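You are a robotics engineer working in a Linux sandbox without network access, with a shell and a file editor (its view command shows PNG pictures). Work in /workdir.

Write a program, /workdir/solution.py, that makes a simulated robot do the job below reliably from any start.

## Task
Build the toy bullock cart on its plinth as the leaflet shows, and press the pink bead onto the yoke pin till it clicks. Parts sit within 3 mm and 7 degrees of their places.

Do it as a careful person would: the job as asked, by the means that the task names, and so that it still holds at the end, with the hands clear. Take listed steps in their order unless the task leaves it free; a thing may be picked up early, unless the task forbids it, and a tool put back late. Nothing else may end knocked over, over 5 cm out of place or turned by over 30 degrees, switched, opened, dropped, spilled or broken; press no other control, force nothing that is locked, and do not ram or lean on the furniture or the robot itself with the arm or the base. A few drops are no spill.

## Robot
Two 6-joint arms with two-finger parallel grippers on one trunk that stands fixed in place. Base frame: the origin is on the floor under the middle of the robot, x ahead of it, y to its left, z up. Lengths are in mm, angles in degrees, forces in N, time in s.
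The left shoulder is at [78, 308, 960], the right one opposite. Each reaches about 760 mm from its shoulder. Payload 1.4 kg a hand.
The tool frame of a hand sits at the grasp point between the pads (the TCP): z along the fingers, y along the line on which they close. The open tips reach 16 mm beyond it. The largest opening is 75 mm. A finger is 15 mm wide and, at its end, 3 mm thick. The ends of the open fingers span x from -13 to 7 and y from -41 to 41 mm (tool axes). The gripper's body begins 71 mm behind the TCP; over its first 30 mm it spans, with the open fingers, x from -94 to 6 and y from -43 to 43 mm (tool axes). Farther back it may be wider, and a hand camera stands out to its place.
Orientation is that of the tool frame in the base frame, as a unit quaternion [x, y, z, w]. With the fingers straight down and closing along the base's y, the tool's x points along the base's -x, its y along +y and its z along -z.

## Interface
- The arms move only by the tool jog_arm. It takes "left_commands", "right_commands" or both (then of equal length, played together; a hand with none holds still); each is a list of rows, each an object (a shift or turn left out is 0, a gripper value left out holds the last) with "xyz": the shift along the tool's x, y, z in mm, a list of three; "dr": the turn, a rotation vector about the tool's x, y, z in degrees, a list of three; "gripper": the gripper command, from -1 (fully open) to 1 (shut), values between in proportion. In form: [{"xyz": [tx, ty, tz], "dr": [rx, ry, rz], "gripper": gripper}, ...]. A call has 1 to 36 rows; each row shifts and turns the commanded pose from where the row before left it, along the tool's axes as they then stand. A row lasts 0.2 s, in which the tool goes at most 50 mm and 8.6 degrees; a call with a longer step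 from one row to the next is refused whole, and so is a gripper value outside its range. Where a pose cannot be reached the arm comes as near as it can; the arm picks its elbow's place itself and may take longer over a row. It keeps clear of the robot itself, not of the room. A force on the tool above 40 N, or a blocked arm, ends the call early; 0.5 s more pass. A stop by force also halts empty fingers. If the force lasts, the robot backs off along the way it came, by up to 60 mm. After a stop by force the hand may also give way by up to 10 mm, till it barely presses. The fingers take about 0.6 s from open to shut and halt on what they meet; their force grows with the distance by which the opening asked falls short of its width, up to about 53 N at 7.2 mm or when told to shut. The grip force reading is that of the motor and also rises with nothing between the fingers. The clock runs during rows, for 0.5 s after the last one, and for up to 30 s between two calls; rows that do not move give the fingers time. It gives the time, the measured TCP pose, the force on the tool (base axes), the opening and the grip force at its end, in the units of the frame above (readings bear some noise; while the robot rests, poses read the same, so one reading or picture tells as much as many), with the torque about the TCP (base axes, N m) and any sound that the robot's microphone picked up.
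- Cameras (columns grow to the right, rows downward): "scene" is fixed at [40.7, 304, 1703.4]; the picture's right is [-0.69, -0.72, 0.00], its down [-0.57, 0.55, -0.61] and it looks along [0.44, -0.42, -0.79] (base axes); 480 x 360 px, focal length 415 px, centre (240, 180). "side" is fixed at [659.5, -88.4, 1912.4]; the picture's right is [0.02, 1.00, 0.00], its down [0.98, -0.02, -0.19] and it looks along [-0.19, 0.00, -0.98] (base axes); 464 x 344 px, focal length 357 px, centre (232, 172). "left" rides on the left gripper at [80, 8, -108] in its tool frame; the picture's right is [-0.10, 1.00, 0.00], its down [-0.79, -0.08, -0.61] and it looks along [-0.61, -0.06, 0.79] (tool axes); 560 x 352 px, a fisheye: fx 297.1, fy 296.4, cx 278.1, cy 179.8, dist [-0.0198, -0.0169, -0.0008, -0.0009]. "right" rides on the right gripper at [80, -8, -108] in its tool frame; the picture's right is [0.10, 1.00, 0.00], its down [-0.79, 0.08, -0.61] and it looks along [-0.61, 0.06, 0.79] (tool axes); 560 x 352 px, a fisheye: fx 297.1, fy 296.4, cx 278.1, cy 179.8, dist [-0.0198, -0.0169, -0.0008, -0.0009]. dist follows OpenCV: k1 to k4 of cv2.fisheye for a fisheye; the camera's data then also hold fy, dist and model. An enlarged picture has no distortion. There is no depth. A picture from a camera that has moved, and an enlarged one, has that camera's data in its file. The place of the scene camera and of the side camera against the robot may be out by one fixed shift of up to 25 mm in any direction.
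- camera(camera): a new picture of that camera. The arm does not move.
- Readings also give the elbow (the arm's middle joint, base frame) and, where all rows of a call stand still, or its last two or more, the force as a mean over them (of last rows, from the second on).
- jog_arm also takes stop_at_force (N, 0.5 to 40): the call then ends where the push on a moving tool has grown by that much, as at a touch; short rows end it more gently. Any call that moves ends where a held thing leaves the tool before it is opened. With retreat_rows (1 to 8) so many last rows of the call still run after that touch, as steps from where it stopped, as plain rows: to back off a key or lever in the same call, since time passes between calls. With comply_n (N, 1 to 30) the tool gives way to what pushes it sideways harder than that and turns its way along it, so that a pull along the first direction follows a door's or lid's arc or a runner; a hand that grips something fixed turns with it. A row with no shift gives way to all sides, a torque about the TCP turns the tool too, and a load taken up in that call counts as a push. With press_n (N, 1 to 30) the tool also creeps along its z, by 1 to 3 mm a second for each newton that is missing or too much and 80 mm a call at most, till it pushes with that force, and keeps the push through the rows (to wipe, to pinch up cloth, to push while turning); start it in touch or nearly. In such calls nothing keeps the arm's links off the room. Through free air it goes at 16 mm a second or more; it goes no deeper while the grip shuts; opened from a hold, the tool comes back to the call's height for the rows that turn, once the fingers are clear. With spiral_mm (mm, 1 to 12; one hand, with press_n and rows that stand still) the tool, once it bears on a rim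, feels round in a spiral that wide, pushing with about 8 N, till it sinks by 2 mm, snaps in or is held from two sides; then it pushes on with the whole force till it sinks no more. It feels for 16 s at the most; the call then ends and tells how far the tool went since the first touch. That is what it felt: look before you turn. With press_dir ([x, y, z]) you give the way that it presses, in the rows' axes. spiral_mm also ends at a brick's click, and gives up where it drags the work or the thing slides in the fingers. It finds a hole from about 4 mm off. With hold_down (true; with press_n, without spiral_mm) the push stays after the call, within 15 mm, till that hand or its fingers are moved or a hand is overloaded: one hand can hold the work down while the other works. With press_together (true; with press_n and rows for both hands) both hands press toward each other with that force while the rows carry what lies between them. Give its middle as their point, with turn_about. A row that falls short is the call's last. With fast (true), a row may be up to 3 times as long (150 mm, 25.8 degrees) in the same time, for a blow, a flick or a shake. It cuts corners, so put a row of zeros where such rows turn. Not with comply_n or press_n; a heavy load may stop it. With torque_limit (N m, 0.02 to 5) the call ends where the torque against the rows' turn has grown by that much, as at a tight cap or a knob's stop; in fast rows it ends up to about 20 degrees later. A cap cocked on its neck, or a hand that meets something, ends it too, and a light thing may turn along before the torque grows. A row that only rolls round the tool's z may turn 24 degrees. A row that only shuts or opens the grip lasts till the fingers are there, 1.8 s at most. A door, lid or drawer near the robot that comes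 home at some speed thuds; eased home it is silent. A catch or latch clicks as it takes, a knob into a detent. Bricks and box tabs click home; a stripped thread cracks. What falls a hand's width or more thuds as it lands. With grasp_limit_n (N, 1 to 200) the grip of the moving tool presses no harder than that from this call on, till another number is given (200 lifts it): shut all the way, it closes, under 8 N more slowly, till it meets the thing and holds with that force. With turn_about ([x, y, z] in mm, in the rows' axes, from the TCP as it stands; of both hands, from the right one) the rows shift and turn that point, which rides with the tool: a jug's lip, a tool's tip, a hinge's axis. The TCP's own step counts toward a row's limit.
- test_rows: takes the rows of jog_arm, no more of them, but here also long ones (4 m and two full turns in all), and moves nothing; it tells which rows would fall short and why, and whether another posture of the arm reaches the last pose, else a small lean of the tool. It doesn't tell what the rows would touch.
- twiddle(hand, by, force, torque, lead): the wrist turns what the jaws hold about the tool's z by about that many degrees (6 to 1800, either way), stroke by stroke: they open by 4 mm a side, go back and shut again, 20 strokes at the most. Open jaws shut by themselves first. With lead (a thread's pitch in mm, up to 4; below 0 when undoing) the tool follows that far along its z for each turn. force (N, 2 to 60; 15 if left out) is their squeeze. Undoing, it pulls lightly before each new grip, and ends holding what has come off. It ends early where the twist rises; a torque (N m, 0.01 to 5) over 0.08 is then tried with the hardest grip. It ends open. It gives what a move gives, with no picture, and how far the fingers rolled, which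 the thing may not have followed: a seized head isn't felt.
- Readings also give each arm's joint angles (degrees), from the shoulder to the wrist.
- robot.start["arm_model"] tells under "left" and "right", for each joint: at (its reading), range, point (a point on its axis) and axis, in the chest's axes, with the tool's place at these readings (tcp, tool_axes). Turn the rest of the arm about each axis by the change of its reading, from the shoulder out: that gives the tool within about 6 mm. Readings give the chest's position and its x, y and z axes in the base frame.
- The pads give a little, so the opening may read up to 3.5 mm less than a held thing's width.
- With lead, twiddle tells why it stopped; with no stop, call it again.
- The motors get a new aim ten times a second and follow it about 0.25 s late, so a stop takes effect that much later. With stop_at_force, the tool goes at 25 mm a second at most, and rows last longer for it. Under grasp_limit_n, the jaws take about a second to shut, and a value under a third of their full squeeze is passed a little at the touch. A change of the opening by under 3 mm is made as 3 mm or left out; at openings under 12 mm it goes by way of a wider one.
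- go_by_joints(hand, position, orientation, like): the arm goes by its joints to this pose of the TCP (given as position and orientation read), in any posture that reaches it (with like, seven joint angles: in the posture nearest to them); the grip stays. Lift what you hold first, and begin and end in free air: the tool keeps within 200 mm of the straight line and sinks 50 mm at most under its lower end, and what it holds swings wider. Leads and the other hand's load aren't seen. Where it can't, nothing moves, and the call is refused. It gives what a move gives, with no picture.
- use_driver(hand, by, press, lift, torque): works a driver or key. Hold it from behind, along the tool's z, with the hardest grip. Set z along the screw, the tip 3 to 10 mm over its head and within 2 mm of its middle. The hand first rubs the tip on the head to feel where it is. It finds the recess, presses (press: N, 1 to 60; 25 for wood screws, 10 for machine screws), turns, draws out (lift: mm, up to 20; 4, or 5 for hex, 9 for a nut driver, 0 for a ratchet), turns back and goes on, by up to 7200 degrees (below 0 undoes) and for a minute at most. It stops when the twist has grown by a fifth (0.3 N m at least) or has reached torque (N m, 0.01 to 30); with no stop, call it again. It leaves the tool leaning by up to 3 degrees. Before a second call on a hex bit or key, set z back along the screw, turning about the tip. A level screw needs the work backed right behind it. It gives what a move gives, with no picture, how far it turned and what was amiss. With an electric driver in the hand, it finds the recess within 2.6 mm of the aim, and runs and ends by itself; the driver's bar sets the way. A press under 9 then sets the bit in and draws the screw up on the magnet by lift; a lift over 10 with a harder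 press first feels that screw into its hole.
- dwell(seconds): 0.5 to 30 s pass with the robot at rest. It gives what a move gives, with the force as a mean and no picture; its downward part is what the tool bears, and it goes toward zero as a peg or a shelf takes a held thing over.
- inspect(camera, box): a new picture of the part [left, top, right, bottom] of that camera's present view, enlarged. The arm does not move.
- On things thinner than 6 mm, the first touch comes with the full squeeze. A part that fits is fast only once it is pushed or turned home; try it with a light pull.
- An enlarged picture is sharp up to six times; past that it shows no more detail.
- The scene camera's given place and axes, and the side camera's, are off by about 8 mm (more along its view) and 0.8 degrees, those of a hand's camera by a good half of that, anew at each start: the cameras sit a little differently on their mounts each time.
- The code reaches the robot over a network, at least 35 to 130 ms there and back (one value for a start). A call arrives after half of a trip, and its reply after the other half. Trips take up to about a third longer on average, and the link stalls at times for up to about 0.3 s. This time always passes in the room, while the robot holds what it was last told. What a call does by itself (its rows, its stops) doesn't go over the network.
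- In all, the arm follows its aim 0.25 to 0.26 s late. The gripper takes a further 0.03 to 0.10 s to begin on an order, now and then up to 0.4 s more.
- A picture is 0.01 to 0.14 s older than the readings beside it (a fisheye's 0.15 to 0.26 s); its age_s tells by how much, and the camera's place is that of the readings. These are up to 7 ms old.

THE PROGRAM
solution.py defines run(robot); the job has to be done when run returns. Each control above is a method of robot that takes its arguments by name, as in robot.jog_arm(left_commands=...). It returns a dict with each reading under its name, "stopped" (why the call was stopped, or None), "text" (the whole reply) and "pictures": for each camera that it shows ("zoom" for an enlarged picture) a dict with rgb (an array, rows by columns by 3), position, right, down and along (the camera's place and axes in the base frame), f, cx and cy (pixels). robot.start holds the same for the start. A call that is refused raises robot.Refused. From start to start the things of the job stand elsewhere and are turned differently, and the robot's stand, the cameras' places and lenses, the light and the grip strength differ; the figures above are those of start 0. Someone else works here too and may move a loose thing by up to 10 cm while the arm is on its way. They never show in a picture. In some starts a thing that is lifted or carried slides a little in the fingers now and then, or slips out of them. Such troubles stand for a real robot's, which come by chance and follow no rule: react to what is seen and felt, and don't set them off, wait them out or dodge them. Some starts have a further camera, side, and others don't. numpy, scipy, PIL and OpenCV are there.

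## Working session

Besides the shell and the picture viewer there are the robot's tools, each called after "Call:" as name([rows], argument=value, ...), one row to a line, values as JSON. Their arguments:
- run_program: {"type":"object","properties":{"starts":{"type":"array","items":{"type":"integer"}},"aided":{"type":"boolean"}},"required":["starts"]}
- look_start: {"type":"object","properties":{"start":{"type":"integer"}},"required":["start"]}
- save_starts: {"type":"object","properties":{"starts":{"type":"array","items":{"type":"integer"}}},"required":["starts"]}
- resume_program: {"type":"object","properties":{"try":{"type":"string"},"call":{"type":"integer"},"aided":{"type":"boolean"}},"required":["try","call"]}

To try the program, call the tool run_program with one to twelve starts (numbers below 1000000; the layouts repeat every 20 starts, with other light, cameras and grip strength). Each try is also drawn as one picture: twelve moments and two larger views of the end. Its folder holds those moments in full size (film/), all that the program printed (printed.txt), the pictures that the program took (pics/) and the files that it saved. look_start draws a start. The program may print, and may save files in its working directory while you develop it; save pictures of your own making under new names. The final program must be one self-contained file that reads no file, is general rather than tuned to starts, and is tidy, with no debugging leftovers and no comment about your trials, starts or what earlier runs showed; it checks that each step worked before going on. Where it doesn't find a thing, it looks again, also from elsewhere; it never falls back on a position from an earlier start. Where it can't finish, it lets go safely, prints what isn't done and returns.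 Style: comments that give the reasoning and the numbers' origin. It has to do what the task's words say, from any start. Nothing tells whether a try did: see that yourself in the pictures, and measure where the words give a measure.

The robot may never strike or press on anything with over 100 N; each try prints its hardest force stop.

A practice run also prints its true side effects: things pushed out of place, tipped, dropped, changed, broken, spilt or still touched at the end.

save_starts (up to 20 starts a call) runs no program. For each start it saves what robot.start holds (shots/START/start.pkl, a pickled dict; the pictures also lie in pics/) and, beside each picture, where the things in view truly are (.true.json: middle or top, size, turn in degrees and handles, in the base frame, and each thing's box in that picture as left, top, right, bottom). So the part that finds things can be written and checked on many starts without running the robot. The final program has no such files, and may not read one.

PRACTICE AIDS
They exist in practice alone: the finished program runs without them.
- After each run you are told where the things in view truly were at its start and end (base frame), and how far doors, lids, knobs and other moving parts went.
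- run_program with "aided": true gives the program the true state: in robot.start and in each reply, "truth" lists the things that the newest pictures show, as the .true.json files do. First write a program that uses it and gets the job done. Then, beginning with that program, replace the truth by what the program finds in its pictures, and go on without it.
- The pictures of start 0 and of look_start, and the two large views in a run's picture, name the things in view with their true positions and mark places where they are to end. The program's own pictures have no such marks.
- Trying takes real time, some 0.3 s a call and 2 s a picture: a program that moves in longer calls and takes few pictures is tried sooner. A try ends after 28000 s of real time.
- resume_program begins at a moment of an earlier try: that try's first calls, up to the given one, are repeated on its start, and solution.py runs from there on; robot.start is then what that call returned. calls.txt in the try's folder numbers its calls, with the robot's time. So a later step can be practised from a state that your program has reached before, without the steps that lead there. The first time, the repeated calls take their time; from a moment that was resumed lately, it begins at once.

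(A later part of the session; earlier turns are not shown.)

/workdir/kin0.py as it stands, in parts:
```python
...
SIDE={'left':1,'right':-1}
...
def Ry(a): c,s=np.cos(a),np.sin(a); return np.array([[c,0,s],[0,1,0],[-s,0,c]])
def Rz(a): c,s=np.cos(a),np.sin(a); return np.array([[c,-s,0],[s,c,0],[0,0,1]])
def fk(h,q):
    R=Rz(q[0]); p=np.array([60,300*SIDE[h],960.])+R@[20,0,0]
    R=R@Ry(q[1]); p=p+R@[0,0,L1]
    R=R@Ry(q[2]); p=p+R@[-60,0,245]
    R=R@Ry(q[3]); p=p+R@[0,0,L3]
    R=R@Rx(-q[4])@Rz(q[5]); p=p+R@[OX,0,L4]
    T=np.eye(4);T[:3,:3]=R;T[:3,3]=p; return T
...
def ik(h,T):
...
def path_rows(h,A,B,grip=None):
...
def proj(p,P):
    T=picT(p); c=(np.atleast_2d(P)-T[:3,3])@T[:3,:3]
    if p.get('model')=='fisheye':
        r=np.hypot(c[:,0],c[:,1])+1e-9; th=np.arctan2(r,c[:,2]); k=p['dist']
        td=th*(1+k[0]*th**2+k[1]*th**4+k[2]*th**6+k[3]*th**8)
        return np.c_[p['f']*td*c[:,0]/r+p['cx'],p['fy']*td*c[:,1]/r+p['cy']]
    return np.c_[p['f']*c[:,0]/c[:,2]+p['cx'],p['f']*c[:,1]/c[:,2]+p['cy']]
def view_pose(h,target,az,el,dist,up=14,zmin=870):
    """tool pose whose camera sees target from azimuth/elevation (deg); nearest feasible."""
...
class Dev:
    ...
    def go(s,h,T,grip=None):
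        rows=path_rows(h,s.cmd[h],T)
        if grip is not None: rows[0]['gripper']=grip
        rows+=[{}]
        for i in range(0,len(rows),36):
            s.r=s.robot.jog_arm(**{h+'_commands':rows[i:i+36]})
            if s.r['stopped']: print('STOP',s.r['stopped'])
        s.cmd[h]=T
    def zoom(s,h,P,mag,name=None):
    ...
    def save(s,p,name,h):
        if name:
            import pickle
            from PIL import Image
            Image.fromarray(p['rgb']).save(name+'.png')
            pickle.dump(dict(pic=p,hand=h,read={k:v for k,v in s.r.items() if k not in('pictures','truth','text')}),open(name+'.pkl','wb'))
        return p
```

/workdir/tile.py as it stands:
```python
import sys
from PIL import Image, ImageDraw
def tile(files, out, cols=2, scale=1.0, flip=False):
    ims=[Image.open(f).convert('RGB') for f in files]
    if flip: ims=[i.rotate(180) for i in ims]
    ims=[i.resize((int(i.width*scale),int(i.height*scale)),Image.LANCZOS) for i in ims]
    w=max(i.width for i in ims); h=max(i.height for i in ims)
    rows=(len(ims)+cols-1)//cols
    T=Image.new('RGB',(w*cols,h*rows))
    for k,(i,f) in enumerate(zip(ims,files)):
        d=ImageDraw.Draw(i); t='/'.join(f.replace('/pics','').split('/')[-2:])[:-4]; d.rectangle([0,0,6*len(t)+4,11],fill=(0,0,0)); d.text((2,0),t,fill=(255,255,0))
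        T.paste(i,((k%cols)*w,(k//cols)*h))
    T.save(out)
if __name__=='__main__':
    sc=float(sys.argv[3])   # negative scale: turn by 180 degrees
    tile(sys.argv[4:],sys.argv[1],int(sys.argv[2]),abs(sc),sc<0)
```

Call:
run_program(starts=[6], aided=true)

```text
start 6: the program ran to its end; ended at 18 s after 15 calls; force stops 0; side effects: none; picture: runs/008_start6/film.png
truly, at the start (base frame, mm): cart plinth middle [483.0, -84.0, 777.0], turned 38.0 degrees; brass linchpin middle [396.0, 226.0, 755.0], turned 1.0 degrees; cart side rail middle [558.0, -317.0, 768.0], turned -94.0 degrees; cart wheel middle [503.0, 149.0, 785.0], turned -88.0 degrees; cart wheel middle [499.0, 274.0, 785.0], turned -88.0 degrees; brass linchpin middle [529.0, 372.0, 746.0], turned 3.0 degrees; cart side rail middle [603.0, -320.0, 768.0], turned -94.0 degrees; red cart stake middle [452.0, -317.0, 777.0], turned 86.0 degrees; wooden bullock middle [760.0, -540.0, 753.0], turned 63.0 degrees; yellow cart stake middle [456.0, -267.0, 777.0], turned 86.0 degrees; red cart stake middle [449.0, -367.0, 777.0], turned 86.0 degrees; red cart stake middle [506.0, -271.0, 777.0], turned 86.0 degrees; cart bed middle [616.0, 215.0, 782.0], turned -88.0 degrees; yellow cart stake middle [499.0, -371.0, 777.0], turned 86.0 degrees; red cart stake middle [502.0, -321.0, 777.0], turned 86.0 degrees; toy milk churn middle [362.0, -357.0, 753.0], turned -96.0 degrees
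truly, at the end (base frame, mm): cart plinth middle [424.0, -111.0, 777.0], turned -19.0 degrees; brass linchpin middle [396.0, 226.0, 755.0], turned 1.0 degrees; cart side rail middle [558.0, -317.0, 768.0], turned -94.0 degrees; cart wheel middle [503.0, 149.0, 785.0], turned -88.0 degrees; cart wheel middle [499.0, 274.0, 785.0], turned -88.0 degrees; brass linchpin middle [529.0, 372.0, 746.0], turned 3.0 degrees; cart side rail middle [603.0, -320.0, 768.0], turned -94.0 degrees; red cart stake middle [452.0, -317.0, 777.0], turned 86.0 degrees; wooden bullock middle [760.0, -540.0, 753.0], turned 63.0 degrees; yellow cart stake middle [456.0, -267.0, 777.0], turned 86.0 degrees; red cart stake middle [449.0, -367.0, 777.0], turned 86.0 degrees; red cart stake middle [506.0, -271.0, 777.0], turned 86.0 degrees; cart bed middle [616.0, 215.0, 782.0], turned -88.0 degrees; yellow cart stake middle [499.0, -371.0, 777.0], turned 86.0 degrees; red cart stake middle [502.0, -321.0, 777.0], turned 86.0 degrees; toy milk churn middle [362.0, -357.0, 753.0], turned -96.0 degrees
above [470.2, -92.0, 889.3] [-2.9, -2.0, -0.4] 74.9 0.1
at [468.7, -92.2, 802.4] [3.5, 2.0, 2.0] 74.9 0.0
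shut [468.5, -92.0, 801.8] [6.4, 4.2, 3.6] 14.6 53.0
up [465.2, -94.7, 812.1] [-6.8, -3.3, -5.2] 14.6 52.8
dwell [464.6, -95.3, 812.6] [-7.0, -3.2, -4.9] 14.6 52.7
turned [401.9, -97.6, 805.9] [5.3, 4.0, -4.8] 14.6 52.7
down [401.9, -98.3, 800.4] [4.7, 0.8, 6.4] 14.6 52.7
```

```bash
cd /workdir; R=runs/008_start6; python3 tile.py v/a.png 4 -0.8 $R/[abcd].png
```

```text
(no output)
```

View /workdir/v/a.png

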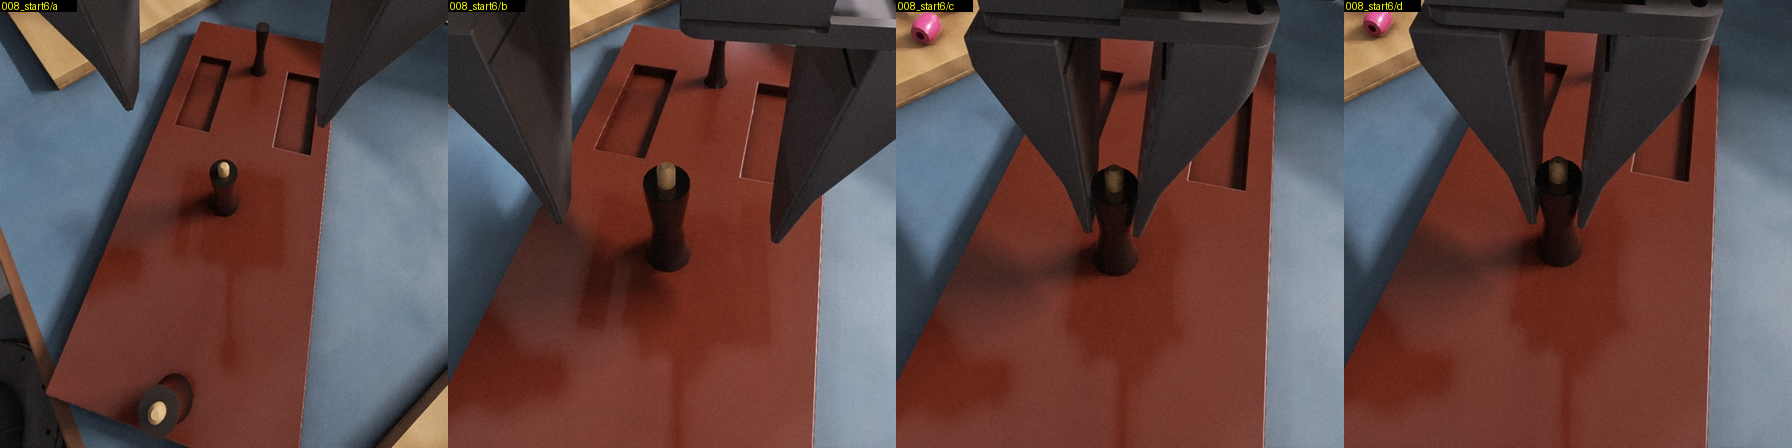

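```bash
cd /workdir; cat > solution.py <<'EOF'
import numpy as np, sys, os, time, pickle
sys.path.insert(0,'/workdir')
from kin0 import *
def tool(P,az,tilt):
    T=np.eye(4); T[:3,:3]=Rz(np.radians(az))@Ry(np.radians(180-tilt)); T[:3,3]=P; return T
def run(robot):
    d=Dev(robot); h='right'
    P=np.array([420,-130,890.])
    T=view_pose('left',P+[0,0,60],-90,0,420,up=16,zmin=880); print(T,np.degrees(ik('left',T)))
    d.go('left',T)
    for k,az in enumerate([0,-80,90,135]):
        d.go(h,tool(P,az,0),grip=-1)
        d.zoom('left',P+[0,0,90],2.6,'g%d_a'%k); d.zoom('left',P+[0,0,20],6,'g%d_b'%k)
        if k==1:
            d.zoom('right',P,2,'own_open')
            d.r=robot.jog_arm(right_commands=[{'gripper':0}]); print(d.r['right_grip_width']); d.zoom('right',P,2,'own_half')
            d.r=robot.jog_arm(right_commands=[{'gripper':1}]); print(d.r['right_grip_width']); d.zoom('right',P,2,'own_shut')
            d.zoom('left',P+[0,0,20],6,'g%d_c'%k)
EOF
```

```text
(no output)
```

Call:
run_program(starts=[0])

```text
start 0: the program ran to its end; ended at 23 s after 19 calls; force stops 0; side effects: none; picture: runs/009_start0/film.png
truly, at the start (base frame, mm): cart plinth middle [581.0, -77.0, 777.0], turned -90.0 degrees; brass linchpin middle [542.0, 373.0, 755.0], turned 55.0 degrees; cart side rail middle [550.0, -324.0, 768.0], turned -85.0 degrees; cart wheel middle [495.0, 156.0, 785.0], turned -90.0 degrees; cart wheel middle [495.0, 281.0, 785.0], turned -90.0 degrees; brass linchpin middle [416.0, 55.0, 755.0], turned 15.0 degrees; cart side rail middle [595.0, -320.0, 768.0], turned -85.0 degrees; red cart stake middle [446.0, -341.0, 777.0], turned 95.0 degrees; wooden bullock middle [675.0, -431.0, 798.0], turned 155.0 degrees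; yellow cart stake middle [442.0, -291.0, 777.0], turned 95.0 degrees; red cart stake middle [450.0, -391.0, 777.0], turned 95.0 degrees; red cart stake middle [492.0, -287.0, 777.0], turned 95.0 degrees; cart bed middle [610.0, 218.0, 782.0], turned -90.0 degrees; yellow cart stake middle [500.0, -386.0, 777.0], turned 95.0 degrees; red cart stake middle [496.0, -337.0, 777.0], turned 95.0 degrees; toy milk churn middle [359.0, -366.0, 753.0], turned -55.0 degrees
truly, at the end (base frame, mm): cart plinth middle [581.0, -77.0, 777.0], turned -90.0 degrees; brass linchpin middle [542.0, 373.0, 755.0], turned 55.0 degrees; cart side rail middle [550.0, -324.0, 768.0], turned -85.0 degrees; cart wheel middle [495.0, 156.0, 785.0], turned -90.0 degrees; cart wheel middle [495.0, 281.0, 785.0], turned -90.0 degrees; brass linchpin middle [416.0, 55.0, 755.0], turned 15.0 degrees; cart side rail middle [595.0, -320.0, 768.0], turned -85.0 degrees; red cart stake middle [446.0, -341.0, 777.0], turned 95.0 degrees; wooden bullock middle [675.0, -431.0, 798.0], turned 155.0 degrees; yellow cart stake middle [442.0, -291.0, 777.0], turned 95.0 degrees; red cart stake middle [450.0, -391.0, 777.0], turned 95.0 degrees; red cart stake middle [492.0, -287.0, 777.0], turned 95.0 degrees; cart bed middle [610.0, 218.0, 782.0], turned -90.0 degrees; yellow cart stake middle [500.0, -386.0, 777.0], turned 95.0 degrees; red cart stake middle [496.0, -337.0, 777.0], turned 95.0 degrees; toy milk churn middle [359.0, -366.0, 753.0], turned -55.0 degrees
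[[-9.88966739e-02  9.95097397e-01 -7.86237017e-04  4.19866041e+02]
 [ 3.69733661e-01  3.60120082e-02 -9.28439635e-01  1.59861731e+02]
 [-9.23859550e-01 -9.21102901e-02 -3.71482471e-01  9.84525539e+02]
 [ 0.00000000e+00  0.00000000e+00  0.00000000e+00  1.00000000e+00]] [ -0.31561485  21.1702231   92.92152962  65.24073461 -68.19136991
  83.58737006]
38.0
0.0
```

```bash
cd /workdir; R=runs/009_start0; python3 tile.py v/a.png 4 -0.85 $R/g?_a.png $R/g?_b.png $R/g1_c.png $R/own_*.png
```

```text
(no output)
```

View /workdir/v/a.png

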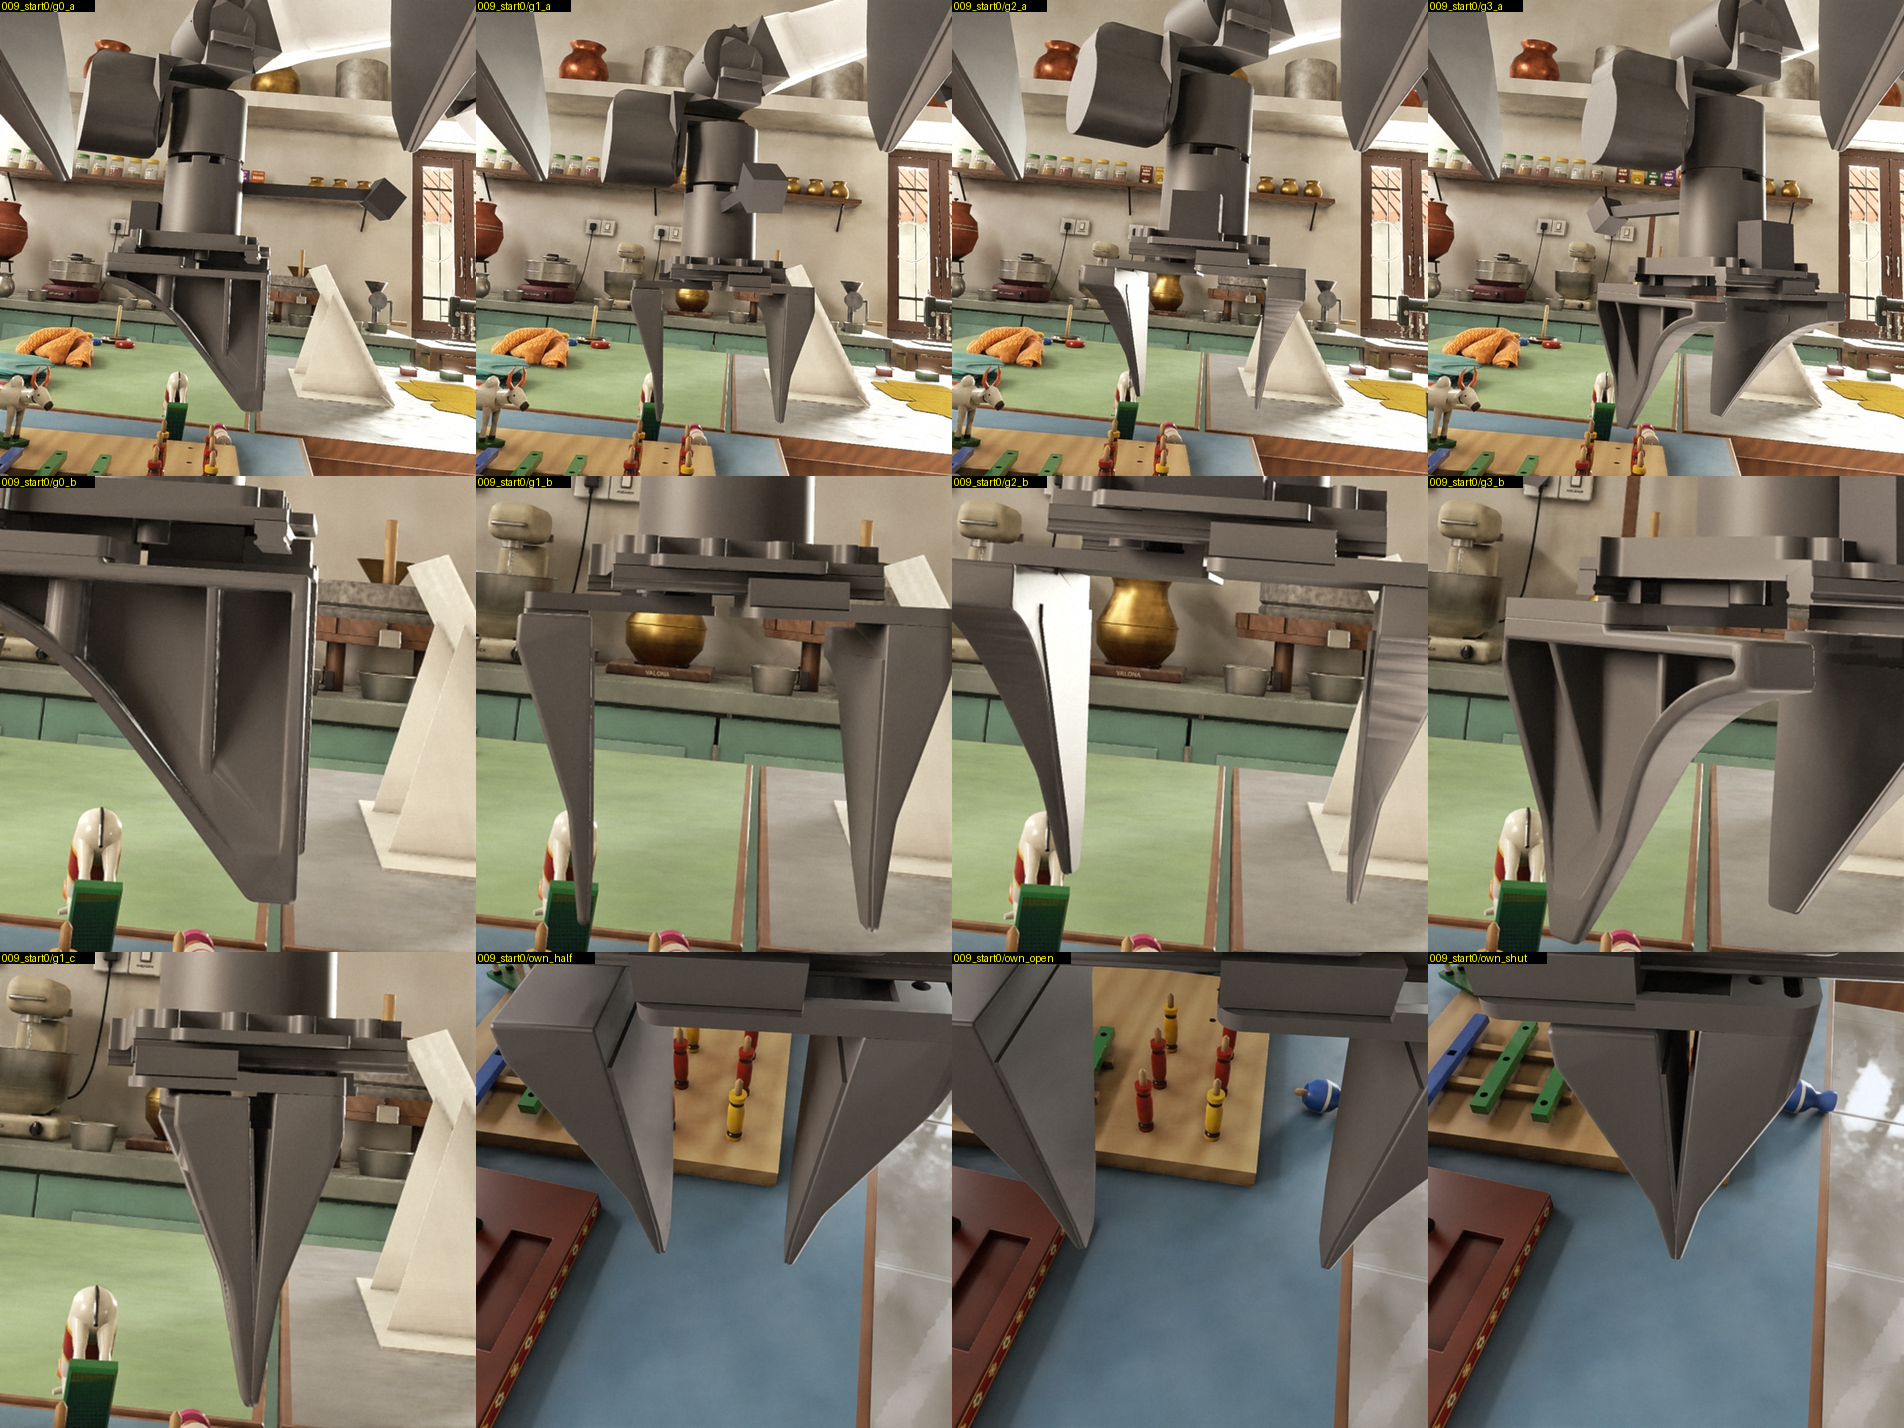

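```bash
cd /workdir
cat > solution.py <<'EOF'
import numpy as np, sys, os, time, pickle
sys.path.insert(0,'/workdir')
from kin0 import *
def run(robot):
    d=Dev(robot)
    Q={h:np.radians([SIDE[h]*75,-5,95,80,0,0]) for h in SIDE}
    R={h:path_rows(h,d.cmd[h],fk(h,Q[h])) for h in SIDE}; n=max(len(v) for v in R.values())
    d.r=robot.jog_arm(**{h+'_commands':R[h]+[{}]*(n-len(R[h])) for h in SIDE})
    for h in SIDE: d.cmd[h]=fk(h,Q[h])
    for c in ('scene','side'):
        if c not in d.pic0: continue
        p=d.pic0[c]; H,W=p['rgb'].shape[:2]
        for name,(x0,x1,y0,y1) in dict(R=(220,830,-660,-150),M=(260,760,-280,230),L=(260,760,100,610)).items():
            uv=proj(p,np.array([[x,y,z] for x in (x0,x1) for y in (y0,y1) for z in (740,800)],float))
            lo=np.clip(uv.min(0),0,[W,H]); hi=np.clip(uv.max(0),0,[W,H])
            r=robot.inspect(camera=c,box=[int(lo[0]),int(lo[1]),int(hi[0]),int(hi[1])])
            d.save(r['pictures']['zoom'],c+'_'+name,c)
EOF
```

```text
(no output)
```

Call:
run_program(starts=[0,1,2,3,4,5,6,7,8,9])

```text
start 0: the program ran to its end; ended at 3 s after 7 calls; force stops 0; side effects: none; picture: runs/010_start0/film.png
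truly, at the start (base frame, mm): cart plinth middle [581.0, -77.0, 777.0], turned -90.0 degrees; brass linchpin middle [542.0, 373.0, 755.0], turned 55.0 degrees; cart side rail middle [550.0, -324.0, 768.0], turned -85.0 degrees; cart wheel middle [495.0, 156.0, 785.0], turned -90.0 degrees; cart wheel middle [495.0, 281.0, 785.0], turned -90.0 degrees; brass linchpin middle [416.0, 55.0, 755.0], turned 15.0 degrees; cart side rail middle [595.0, -320.0, 768.0], turned -85.0 degrees; red cart stake middle [446.0, -341.0, 777.0], turned 95.0 degrees; wooden bullock middle [675.0, -431.0, 798.0], turned 155.0 degrees; yellow cart stake middle [442.0, -291.0, 777.0], turned 95.0 degrees; red cart stake middle [450.0, -391.0, 777.0], turned 95.0 degrees; red cart stake middle [492.0, -287.0, 777.0], turned 95.0 degrees; cart bed middle [610.0, 218.0, 782.0], turned -90.0 degrees; yellow cart stake middle [500.0, -386.0, 777.0], turned 95.0 degrees; red cart stake middle [496.0, -337.0, 777.0], turned 95.0 degrees; toy milk churn middle [359.0, -366.0, 753.0], turned -55.0 degrees
truly, at the end (base frame, mm): cart plinth middle [581.0, -77.0, 777.0], turned -90.0 degrees; brass linchpin middle [542.0, 373.0, 755.0], turned 55.0 degrees; cart side rail middle [550.0, -324.0, 768.0], turned -85.0 degrees; cart wheel middle [495.0, 156.0, 785.0], turned -90.0 degrees; cart wheel middle [495.0, 281.0, 785.0], turned -90.0 degrees; brass linchpin middle [416.0, 55.0, 755.0], turned 15.0 degrees; cart side rail middle [595.0, -320.0, 768.0], turned -85.0 degrees; red cart stake middle [446.0, -341.0, 777.0], turned 95.0 degrees; wooden bullock middle [675.0, -431.0, 798.0], turned 155.0 degrees; yellow cart stake middle [442.0, -291.0, 777.0], turned 95.0 degrees; red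 cart stake middle [450.0, -391.0, 777.0], turned 95.0 degrees; red cart stake middle [492.0, -287.0, 777.0], turned 95.0 degrees; cart bed middle [610.0, 218.0, 782.0], turned -90.0 degrees; yellow cart stake middle [500.0, -386.0, 777.0], turned 95.0 degrees; red cart stake middle [496.0, -337.0, 777.0], turned 95.0 degrees; toy milk churn middle [359.0, -366.0, 753.0], turned -55.0 degrees

start 1: the program ran to its end; ended at 3 s after 7 calls; force stops 0; side effects: none; picture: runs/010_start1/film.png
truly, at the start (base frame, mm): cart plinth middle [547.0, -51.0, 777.0], turned -168.0 degrees; brass linchpin middle [442.0, 191.0, 761.0], turned -15.0 degrees; cart side rail middle [550.0, -269.0, 768.0], turned -85.0 degrees; cart wheel middle [492.0, 226.0, 785.0], turned -86.0 degrees; cart wheel middle [484.0, 350.0, 785.0], turned -86.0 degrees; brass linchpin middle [537.0, 113.0, 755.0], turned -44.0 degrees; cart side rail middle [594.0, -266.0, 768.0], turned -85.0 degrees; red cart stake middle [446.0, -286.0, 777.0], turned 95.0 degrees; wooden bullock middle [702.0, -401.0, 798.0], turned -39.0 degrees; yellow cart stake middle [442.0, -236.0, 777.0], turned 95.0 degrees; red cart stake middle [450.0, -336.0, 777.0], turned 95.0 degrees; red cart stake middle [491.0, -232.0, 777.0], turned 95.0 degrees; cart bed middle [603.0, 295.0, 782.0], turned -86.0 degrees; yellow cart stake middle [500.0, -332.0, 777.0], turned 95.0 degrees; red cart stake middle [495.0, -282.0, 777.0], turned 95.0 degrees; toy milk churn middle [349.0, -358.0, 752.0], turned 55.0 degrees
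truly, at the end (base frame, mm): cart plinth middle [547.0, -51.0, 777.0], turned -168.0 degrees; brass linchpin middle [442.0, 192.0, 761.0], turned -15.0 degrees; cart side rail middle [550.0, -269.0, 768.0], turned -85.0 degrees; cart wheel middle [492.0, 226.0, 785.0], turned -86.0 degrees; cart wheel middle [484.0, 350.0, 785.0], turned -86.0 degrees; brass linchpin middle [537.0, 113.0, 755.0], turned -44.0 degrees; cart side rail middle [594.0, -266.0, 768.0], turned -85.0 degrees; red cart stake middle [446.0, -286.0, 777.0], turned 95.0 degrees; wooden bullock middle [702.0, -401.0, 798.0], turned -39.0 degrees; yellow cart stake middle [442.0, -236.0, 777.0], turned 95.0 degrees; red cart stake middle [450.0, -336.0, 777.0], turned 95.0 degrees; red cart stake middle [491.0, -232.0, 777.0], turned 95.0 degrees; cart bed middle [603.0, 295.0, 782.0], turned -86.0 degrees; yellow cart stake middle [500.0, -332.0, 777.0], turned 95.0 degrees; red cart stake middle [495.0, -282.0, 777.0], turned 95.0 degrees; toy milk churn middle [349.0, -358.0, 752.0], turned 55.0 degrees

start 2: the program ran to its end; ended at 5 s after 7 calls; force stops 0; side effects: none; picture: runs/010_start2/film.png
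truly, at the start (base frame, mm): cart plinth middle [533.0, 16.0, 777.0], turned -88.0 degrees; brass linchpin middle [386.0, 473.0, 755.0], turned -66.0 degrees; cart side rail middle [502.0, -240.0, 768.0], turned -93.0 degrees; cart wheel middle [445.0, 256.0, 785.0], turned -90.0 degrees; cart wheel middle [445.0, 381.0, 785.0], turned -90.0 degrees; brass linchpin middle [490.0, 464.0, 755.0], turned -10.0 degrees; cart side rail middle [547.0, -242.0, 768.0], turned -93.0 degrees; red cart stake middle [396.0, -242.0, 777.0], turned 87.0 degrees; wooden bullock middle [595.0, -436.0, 798.0], turned -140.0 degrees; yellow cart stake middle [399.0, -192.0, 777.0], turned 87.0 degrees; red cart stake middle [394.0, -292.0, 777.0], turned 87.0 degrees; red cart stake middle [449.0, -195.0, 777.0], turned 87.0 degrees; cart bed middle [560.0, 318.0, 782.0], turned -90.0 degrees; yellow cart stake middle [444.0, -295.0, 777.0], turned 87.0 degrees; red cart stake middle [446.0, -245.0, 777.0], turned 87.0 degrees; toy milk churn middle [449.0, -499.0, 753.0], turned -2.0 degrees
truly, at the end (base frame, mm): cart plinth middle [533.0, 16.0, 777.0], turned -88.0 degrees; brass linchpin middle [386.0, 473.0, 755.0], turned -66.0 degrees; cart side rail middle [502.0, -240.0, 768.0], turned -93.0 degrees; cart wheel middle [445.0, 256.0, 785.0], turned -90.0 degrees; cart wheel middle [445.0, 381.0, 785.0], turned -90.0 degrees; brass linchpin middle [490.0, 464.0, 755.0], turned -10.0 degrees; cart side rail middle [547.0, -242.0, 768.0], turned -93.0 degrees; red cart stake middle [396.0, -242.0, 777.0], turned 87.0 degrees; wooden bullock middle [595.0, -436.0, 798.0], turned -140.0 degrees; yellow cart stake middle [399.0, -192.0, 777.0], turned 87.0 degrees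; red cart stake middle [394.0, -292.0, 777.0], turned 87.0 degrees; red cart stake middle [449.0, -195.0, 777.0], turned 87.0 degrees; cart bed middle [560.0, 318.0, 782.0], turned -90.0 degrees; yellow cart stake middle [444.0, -295.0, 777.0], turned 87.0 degrees; red cart stake middle [446.0, -245.0, 777.0], turned 87.0 degrees; toy milk churn middle [449.0, -499.0, 753.0], turned -2.0 degrees

start 3: the program ran to its end; ended at 5 s after 7 calls; force stops 0; side effects: none; picture: runs/010_start3/film.png
truly, at the start (base frame, mm): cart plinth middle [536.0, -126.0, 777.0], turned 179.0 degrees; brass linchpin middle [503.0, 370.0, 755.0], turned -48.0 degrees; cart side rail middle [503.0, -316.0, 768.0], turned -91.0 degrees; cart wheel middle [495.0, 156.0, 785.0], turned -90.0 degrees; cart wheel middle [495.0, 281.0, 785.0], turned -90.0 degrees; brass linchpin middle [469.0, 56.0, 755.0], turned -153.0 degrees; cart side rail middle [548.0, -317.0, 768.0], turned -91.0 degrees; red cart stake middle [398.0, -323.0, 777.0], turned 89.0 degrees; wooden bullock middle [642.0, -453.0, 798.0], turned -12.0 degrees; yellow cart stake middle [398.0, -273.0, 777.0], turned 89.0 degrees; red cart stake middle [397.0, -373.0, 777.0], turned 89.0 degrees; red cart stake middle [448.0, -273.0, 777.0], turned 89.0 degrees; cart bed middle [610.0, 218.0, 782.0], turned -90.0 degrees; yellow cart stake middle [447.0, -373.0, 777.0], turned 89.0 degrees; red cart stake middle [448.0, -323.0, 777.0], turned 89.0 degrees; toy milk churn middle [695.0, -544.0, 768.0], turned 173.0 degrees
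truly, at the end (base frame, mm): cart plinth middle [536.0, -126.0, 777.0], turned 179.0 degrees; brass linchpin middle [503.0, 370.0, 755.0], turned -48.0 degrees; cart side rail middle [503.0, -316.0, 768.0], turned -91.0 degrees; cart wheel middle [495.0, 156.0, 785.0], turned -90.0 degrees; cart wheel middle [495.0, 281.0, 785.0], turned -90.0 degrees; brass linchpin middle [469.0, 56.0, 755.0], turned -153.0 degrees; cart side rail middle [548.0, -317.0, 768.0], turned -91.0 degrees; red cart stake middle [398.0, -323.0, 777.0], turned 89.0 degrees; wooden bullock middle [642.0, -453.0, 798.0], turned -12.0 degrees; yellow cart stake middle [398.0, -273.0, 777.0], turned 89.0 degrees; red cart stake middle [397.0, -373.0, 777.0], turned 89.0 degrees; red cart stake middle [448.0, -273.0, 777.0], turned 89.0 degrees; cart bed middle [610.0, 218.0, 782.0], turned -90.0 degrees; yellow cart stake middle [447.0, -373.0, 777.0], turned 89.0 degrees; red cart stake middle [448.0, -323.0, 777.0], turned 89.0 degrees; toy milk churn middle [695.0, -544.0, 768.0], turned 173.0 degrees

start 4: the program ran to its end; ended at 5 s after 7 calls; force stops 0; side effects: none; picture: runs/010_start4/film.png
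truly, at the start (base frame, mm): cart plinth middle [588.0, -34.0, 777.0], turned -94.0 degrees; brass linchpin middle [421.0, 424.0, 746.0], turned 171.0 degrees; cart side rail middle [542.0, -274.0, 768.0], turned -91.0 degrees; cart wheel middle [497.0, 206.0, 785.0], turned -90.0 degrees; cart wheel middle [497.0, 331.0, 785.0], turned -90.0 degrees; brass linchpin middle [377.0, 110.0, 746.0], turned 78.0 degrees; cart side rail middle [587.0, -275.0, 768.0], turned -91.0 degrees; red cart stake middle [437.0, -280.0, 777.0], turned 89.0 degrees; wooden bullock middle [631.0, -539.0, 753.0], turned -7.0 degrees; yellow cart stake middle [438.0, -230.0, 777.0], turned 89.0 degrees; red cart stake middle [436.0, -330.0, 777.0], turned 89.0 degrees; red cart stake middle [488.0, -231.0, 777.0], turned 89.0 degrees; cart bed middle [612.0, 268.0, 782.0], turned -90.0 degrees; yellow cart stake middle [486.0, -331.0, 777.0], turned 89.0 degrees; red cart stake middle [487.0, -281.0, 777.0], turned 89.0 degrees; toy milk churn middle [455.0, -385.0, 775.0], turned 89.0 degrees
truly, at the end (base frame, mm): cart plinth middle [588.0, -34.0, 777.0], turned -94.0 degrees; brass linchpin middle [421.0, 424.0, 746.0], turned 171.0 degrees; cart side rail middle [542.0, -274.0, 768.0], turned -91.0 degrees; cart wheel middle [497.0, 206.0, 785.0], turned -90.0 degrees; cart wheel middle [497.0, 331.0, 785.0], turned -90.0 degrees; brass linchpin middle [377.0, 110.0, 746.0], turned 78.0 degrees; cart side rail middle [587.0, -275.0, 768.0], turned -91.0 degrees; red cart stake middle [437.0, -280.0, 777.0], turned 89.0 degrees; wooden bullock middle [631.0, -539.0, 753.0], turned -7.0 degrees; yellow cart stake middle [438.0, -230.0, 777.0], turned 89.0 degrees; red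 cart stake middle [436.0, -330.0, 777.0], turned 89.0 degrees; red cart stake middle [488.0, -231.0, 777.0], turned 89.0 degrees; cart bed middle [612.0, 268.0, 782.0], turned -90.0 degrees; yellow cart stake middle [486.0, -331.0, 777.0], turned 89.0 degrees; red cart stake middle [487.0, -281.0, 777.0], turned 89.0 degrees; toy milk churn middle [455.0, -385.0, 775.0], turned 89.0 degrees

start 5: the program ran to its end; ended at 4 s after 7 calls; force stops 0; side effects: none; picture: runs/010_start5/film.png
truly, at the start (base frame, mm): cart plinth middle [569.0, -23.0, 777.0], turned -173.0 degrees; brass linchpin middle [529.0, 416.0, 755.0], turned -170.0 degrees; cart side rail middle [567.0, -242.0, 768.0], turned -77.0 degrees; cart wheel middle [555.0, 195.0, 785.0], turned -89.0 degrees; cart wheel middle [553.0, 320.0, 785.0], turned -89.0 degrees; brass linchpin middle [445.0, 373.0, 755.0], turned 97.0 degrees; cart side rail middle [610.0, -232.0, 768.0], turned -77.0 degrees; red cart stake middle [466.0, -273.0, 777.0], turned 103.0 degrees; wooden bullock middle [639.0, -353.0, 798.0], turned 37.0 degrees; yellow cart stake middle [455.0, -224.0, 777.0], turned 103.0 degrees; red cart stake middle [477.0, -322.0, 777.0], turned 103.0 degrees; red cart stake middle [504.0, -213.0, 777.0], turned 103.0 degrees; cart bed middle [669.0, 259.0, 782.0], turned -89.0 degrees; yellow cart stake middle [526.0, -311.0, 777.0], turned 103.0 degrees; red cart stake middle [515.0, -262.0, 777.0], turned 103.0 degrees; toy milk churn middle [604.0, -495.0, 768.0], turned -3.0 degrees
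truly, at the end (base frame, mm): cart plinth middle [569.0, -23.0, 777.0], turned -173.0 degrees; brass linchpin middle [529.0, 416.0, 755.0], turned -170.0 degrees; cart side rail middle [567.0, -242.0, 768.0], turned -77.0 degrees; cart wheel middle [555.0, 195.0, 785.0], turned -89.0 degrees; cart wheel middle [553.0, 320.0, 785.0], turned -89.0 degrees; brass linchpin middle [445.0, 373.0, 755.0], turned 97.0 degrees; cart side rail middle [610.0, -232.0, 768.0], turned -77.0 degrees; red cart stake middle [466.0, -273.0, 777.0], turned 103.0 degrees; wooden bullock middle [639.0, -353.0, 798.0], turned 37.0 degrees; yellow cart stake middle [455.0, -224.0, 777.0], turned 103.0 degrees; red cart stake middle [477.0, -322.0, 777.0], turned 103.0 degrees; red cart stake middle [504.0, -213.0, 777.0], turned 103.0 degrees; cart bed middle [669.0, 259.0, 782.0], turned -89.0 degrees; yellow cart stake middle [526.0, -311.0, 777.0], turned 103.0 degrees; red cart stake middle [515.0, -262.0, 777.0], turned 103.0 degrees; toy milk churn middle [604.0, -495.0, 768.0], turned -3.0 degrees

start 6: the program ran to its end; ended at 5 s after 7 calls; force stops 0; side effects: none; picture: runs/010_start6/film.png
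truly, at the start (base frame, mm): cart plinth middle [483.0, -84.0, 777.0], turned 38.0 degrees; brass linchpin middle [396.0, 226.0, 755.0], turned 1.0 degrees; cart side rail middle [558.0, -317.0, 768.0], turned -94.0 degrees; cart wheel middle [503.0, 149.0, 785.0], turned -88.0 degrees; cart wheel middle [499.0, 274.0, 785.0], turned -88.0 degrees; brass linchpin middle [529.0, 372.0, 746.0], turned 3.0 degrees; cart side rail middle [603.0, -320.0, 768.0], turned -94.0 degrees; red cart stake middle [452.0, -317.0, 777.0], turned 86.0 degrees; wooden bullock middle [760.0, -540.0, 753.0], turned 63.0 degrees; yellow cart stake middle [456.0, -267.0, 777.0], turned 86.0 degrees; red cart stake middle [449.0, -367.0, 777.0], turned 86.0 degrees; red cart stake middle [506.0, -271.0, 777.0], turned 86.0 degrees; cart bed middle [616.0, 215.0, 782.0], turned -88.0 degrees; yellow cart stake middle [499.0, -371.0, 777.0], turned 86.0 degrees; red cart stake middle [502.0, -321.0, 777.0], turned 86.0 degrees; toy milk churn middle [362.0, -357.0, 753.0], turned -96.0 degrees
truly, at the end (base frame, mm): cart plinth middle [483.0, -84.0, 777.0], turned 38.0 degrees; brass linchpin middle [396.0, 226.0, 755.0], turned 1.0 degrees; cart side rail middle [558.0, -317.0, 768.0], turned -94.0 degrees; cart wheel middle [503.0, 149.0, 785.0], turned -88.0 degrees; cart wheel middle [499.0, 274.0, 785.0], turned -88.0 degrees; brass linchpin middle [529.0, 372.0, 746.0], turned 3.0 degrees; cart side rail middle [603.0, -320.0, 768.0], turned -94.0 degrees; red cart stake middle [452.0, -317.0, 777.0], turned 86.0 degrees; wooden bullock middle [760.0, -540.0, 753.0], turned 63.0 degrees; yellow cart stake middle [456.0, -267.0, 777.0], turned 86.0 degrees; red cart stake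 middle [449.0, -367.0, 777.0], turned 86.0 degrees; red cart stake middle [506.0, -271.0, 777.0], turned 86.0 degrees; cart bed middle [616.0, 215.0, 782.0], turned -88.0 degrees; yellow cart stake middle [499.0, -371.0, 777.0], turned 86.0 degrees; red cart stake middle [502.0, -321.0, 777.0], turned 86.0 degrees; toy milk churn middle [362.0, -357.0, 753.0], turned -96.0 degrees

start 7: the program ran to its end; ended at 5 s after 7 calls; force stops 0; side effects: none; picture: runs/010_start7/film.png
truly, at the start (base frame, mm): cart plinth middle [521.0, 11.0, 777.0], turned 95.0 degrees; brass linchpin middle [385.0, 380.0, 760.0], turned 90.0 degrees; cart side rail middle [503.0, -230.0, 768.0], turned -91.0 degrees; cart wheel middle [445.0, 256.0, 785.0], turned -90.0 degrees; cart wheel middle [445.0, 381.0, 785.0], turned -90.0 degrees; brass linchpin middle [505.0, 472.0, 755.0], turned -149.0 degrees; cart side rail middle [548.0, -232.0, 768.0], turned -91.0 degrees; red cart stake middle [398.0, -236.0, 777.0], turned 89.0 degrees; wooden bullock middle [465.0, -368.0, 798.0], turned -89.0 degrees; yellow cart stake middle [399.0, -186.0, 777.0], turned 89.0 degrees; red cart stake middle [396.0, -286.0, 777.0], turned 89.0 degrees; red cart stake middle [449.0, -187.0, 777.0], turned 89.0 degrees; cart bed middle [560.0, 318.0, 782.0], turned -90.0 degrees; yellow cart stake middle [446.0, -287.0, 777.0], turned 89.0 degrees; red cart stake middle [448.0, -237.0, 777.0], turned 89.0 degrees; toy milk churn middle [415.0, -341.0, 775.0], turned 89.0 degrees
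truly, at the end (base frame, mm): cart plinth middle [521.0, 11.0, 777.0], turned 95.0 degrees; brass linchpin middle [385.0, 380.0, 760.0], turned 90.0 degrees; cart side rail middle [503.0, -230.0, 768.0], turned -91.0 degrees; cart wheel middle [445.0, 256.0, 785.0], turned -90.0 degrees; cart wheel middle [445.0, 381.0, 785.0], turned -90.0 degrees; brass linchpin middle [505.0, 472.0, 755.0], turned -149.0 degrees; cart side rail middle [548.0, -232.0, 768.0], turned -91.0 degrees; red cart stake middle [398.0, -236.0, 777.0], turned 89.0 degrees; wooden bullock middle [465.0, -368.0, 798.0], turned -89.0 degrees; yellow cart stake middle [399.0, -186.0, 777.0], turned 89.0 degrees; red cart stake middle [396.0, -286.0, 777.0], turned 89.0 degrees; red cart stake middle [449.0, -187.0, 777.0], turned 89.0 degrees; cart bed middle [560.0, 318.0, 782.0], turned -90.0 degrees; yellow cart stake middle [446.0, -287.0, 777.0], turned 89.0 degrees; red cart stake middle [448.0, -237.0, 777.0], turned 89.0 degrees; toy milk churn middle [415.0, -341.0, 775.0], turned 89.0 degrees

start 8: the program ran to its end; ended at 5 s after 7 calls; force stops 0; side effects: none; picture: runs/010_start8/film.png
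truly, at the start (base frame, mm): cart plinth middle [481.0, 38.0, 777.0], turned -92.0 degrees; brass linchpin middle [358.0, 173.0, 755.0], turned 12.0 degrees; cart side rail middle [470.0, -215.0, 768.0], turned -90.0 degrees; cart wheel middle [447.0, 296.0, 785.0], turned -93.0 degrees; cart wheel middle [453.0, 421.0, 785.0], turned -93.0 degrees; brass linchpin middle [335.0, 407.0, 746.0], turned 52.0 degrees; cart side rail middle [515.0, -215.0, 768.0], turned -90.0 degrees; red cart stake middle [365.0, -224.0, 777.0], turned 90.0 degrees; wooden bullock middle [648.0, -417.0, 753.0], turned -152.0 degrees; yellow cart stake middle [365.0, -174.0, 777.0], turned 90.0 degrees; red cart stake middle [366.0, -274.0, 777.0], turned 90.0 degrees; red cart stake middle [415.0, -173.0, 777.0], turned 90.0 degrees; cart bed middle [565.0, 352.0, 782.0], turned -93.0 degrees; yellow cart stake middle [416.0, -273.0, 777.0], turned 90.0 degrees; red cart stake middle [415.0, -223.0, 777.0], turned 90.0 degrees; toy milk churn middle [386.0, -328.0, 775.0], turned 90.0 degrees
truly, at the end (base frame, mm): cart plinth middle [481.0, 38.0, 777.0], turned -92.0 degrees; brass linchpin middle [358.0, 173.0, 755.0], turned 12.0 degrees; cart side rail middle [470.0, -215.0, 768.0], turned -90.0 degrees; cart wheel middle [447.0, 296.0, 785.0], turned -93.0 degrees; cart wheel middle [453.0, 421.0, 785.0], turned -93.0 degrees; brass linchpin middle [335.0, 407.0, 746.0], turned 52.0 degrees; cart side rail middle [515.0, -215.0, 768.0], turned -90.0 degrees; red cart stake middle [365.0, -224.0, 777.0], turned 90.0 degrees; wooden bullock middle [648.0, -417.0, 753.0], turned -152.0 degrees; yellow cart stake middle [365.0, -174.0, 777.0], turned 90.0 degrees; red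 cart stake middle [366.0, -274.0, 777.0], turned 90.0 degrees; red cart stake middle [415.0, -173.0, 777.0], turned 90.0 degrees; cart bed middle [565.0, 352.0, 782.0], turned -93.0 degrees; yellow cart stake middle [416.0, -273.0, 777.0], turned 90.0 degrees; red cart stake middle [415.0, -223.0, 777.0], turned 90.0 degrees; toy milk churn middle [386.0, -328.0, 775.0], turned 90.0 degrees

start 9: the program ran to its end; ended at 4 s after 7 calls; force stops 0; side effects: none; picture: runs/010_start9/film.png
truly, at the start (base frame, mm): cart plinth middle [455.0, 43.0, 777.0], turned -89.0 degrees; brass linchpin middle [481.0, 214.0, 755.0], turned 8.0 degrees; cart side rail middle [448.0, -193.0, 768.0], turned -86.0 degrees; cart wheel middle [395.0, 306.0, 785.0], turned -90.0 degrees; cart wheel middle [395.0, 431.0, 785.0], turned -90.0 degrees; brass linchpin middle [462.0, 517.0, 755.0], turned -62.0 degrees; cart side rail middle [493.0, -190.0, 768.0], turned -86.0 degrees; red cart stake middle [344.0, -209.0, 777.0], turned 94.0 degrees; wooden bullock middle [555.0, -338.0, 798.0], turned 28.0 degrees; yellow cart stake middle [340.0, -159.0, 777.0], turned 94.0 degrees; red cart stake middle [347.0, -258.0, 777.0], turned 94.0 degrees; red cart stake middle [390.0, -155.0, 777.0], turned 94.0 degrees; cart bed middle [510.0, 368.0, 782.0], turned -90.0 degrees; yellow cart stake middle [397.0, -255.0, 777.0], turned 94.0 degrees; red cart stake middle [393.0, -205.0, 777.0], turned 94.0 degrees; toy milk churn middle [251.0, -246.0, 753.0], turned -83.0 degrees
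truly, at the end (base frame, mm): cart plinth middle [455.0, 43.0, 777.0], turned -89.0 degrees; brass linchpin middle [481.0, 214.0, 755.0], turned 8.0 degrees; cart side rail middle [448.0, -193.0, 768.0], turned -86.0 degrees; cart wheel middle [395.0, 306.0, 785.0], turned -90.0 degrees; cart wheel middle [395.0, 431.0, 785.0], turned -90.0 degrees; brass linchpin middle [462.0, 517.0, 755.0], turned -62.0 degrees; cart side rail middle [493.0, -190.0, 768.0], turned -86.0 degrees; red cart stake middle [344.0, -209.0, 777.0], turned 94.0 degrees; wooden bullock middle [555.0, -338.0, 798.0], turned 28.0 degrees; yellow cart stake middle [340.0, -159.0, 777.0], turned 94.0 degrees; red cart stake middle [347.0, -258.0, 777.0], turned 94.0 degrees; red cart stake middle [390.0, -155.0, 777.0], turned 94.0 degrees; cart bed middle [510.0, 368.0, 782.0], turned -90.0 degrees; yellow cart stake middle [397.0, -255.0, 777.0], turned 94.0 degrees; red cart stake middle [393.0, -205.0, 777.0], turned 94.0 degrees; toy milk churn middle [251.0, -246.0, 753.0], turned -83.0 degrees
```

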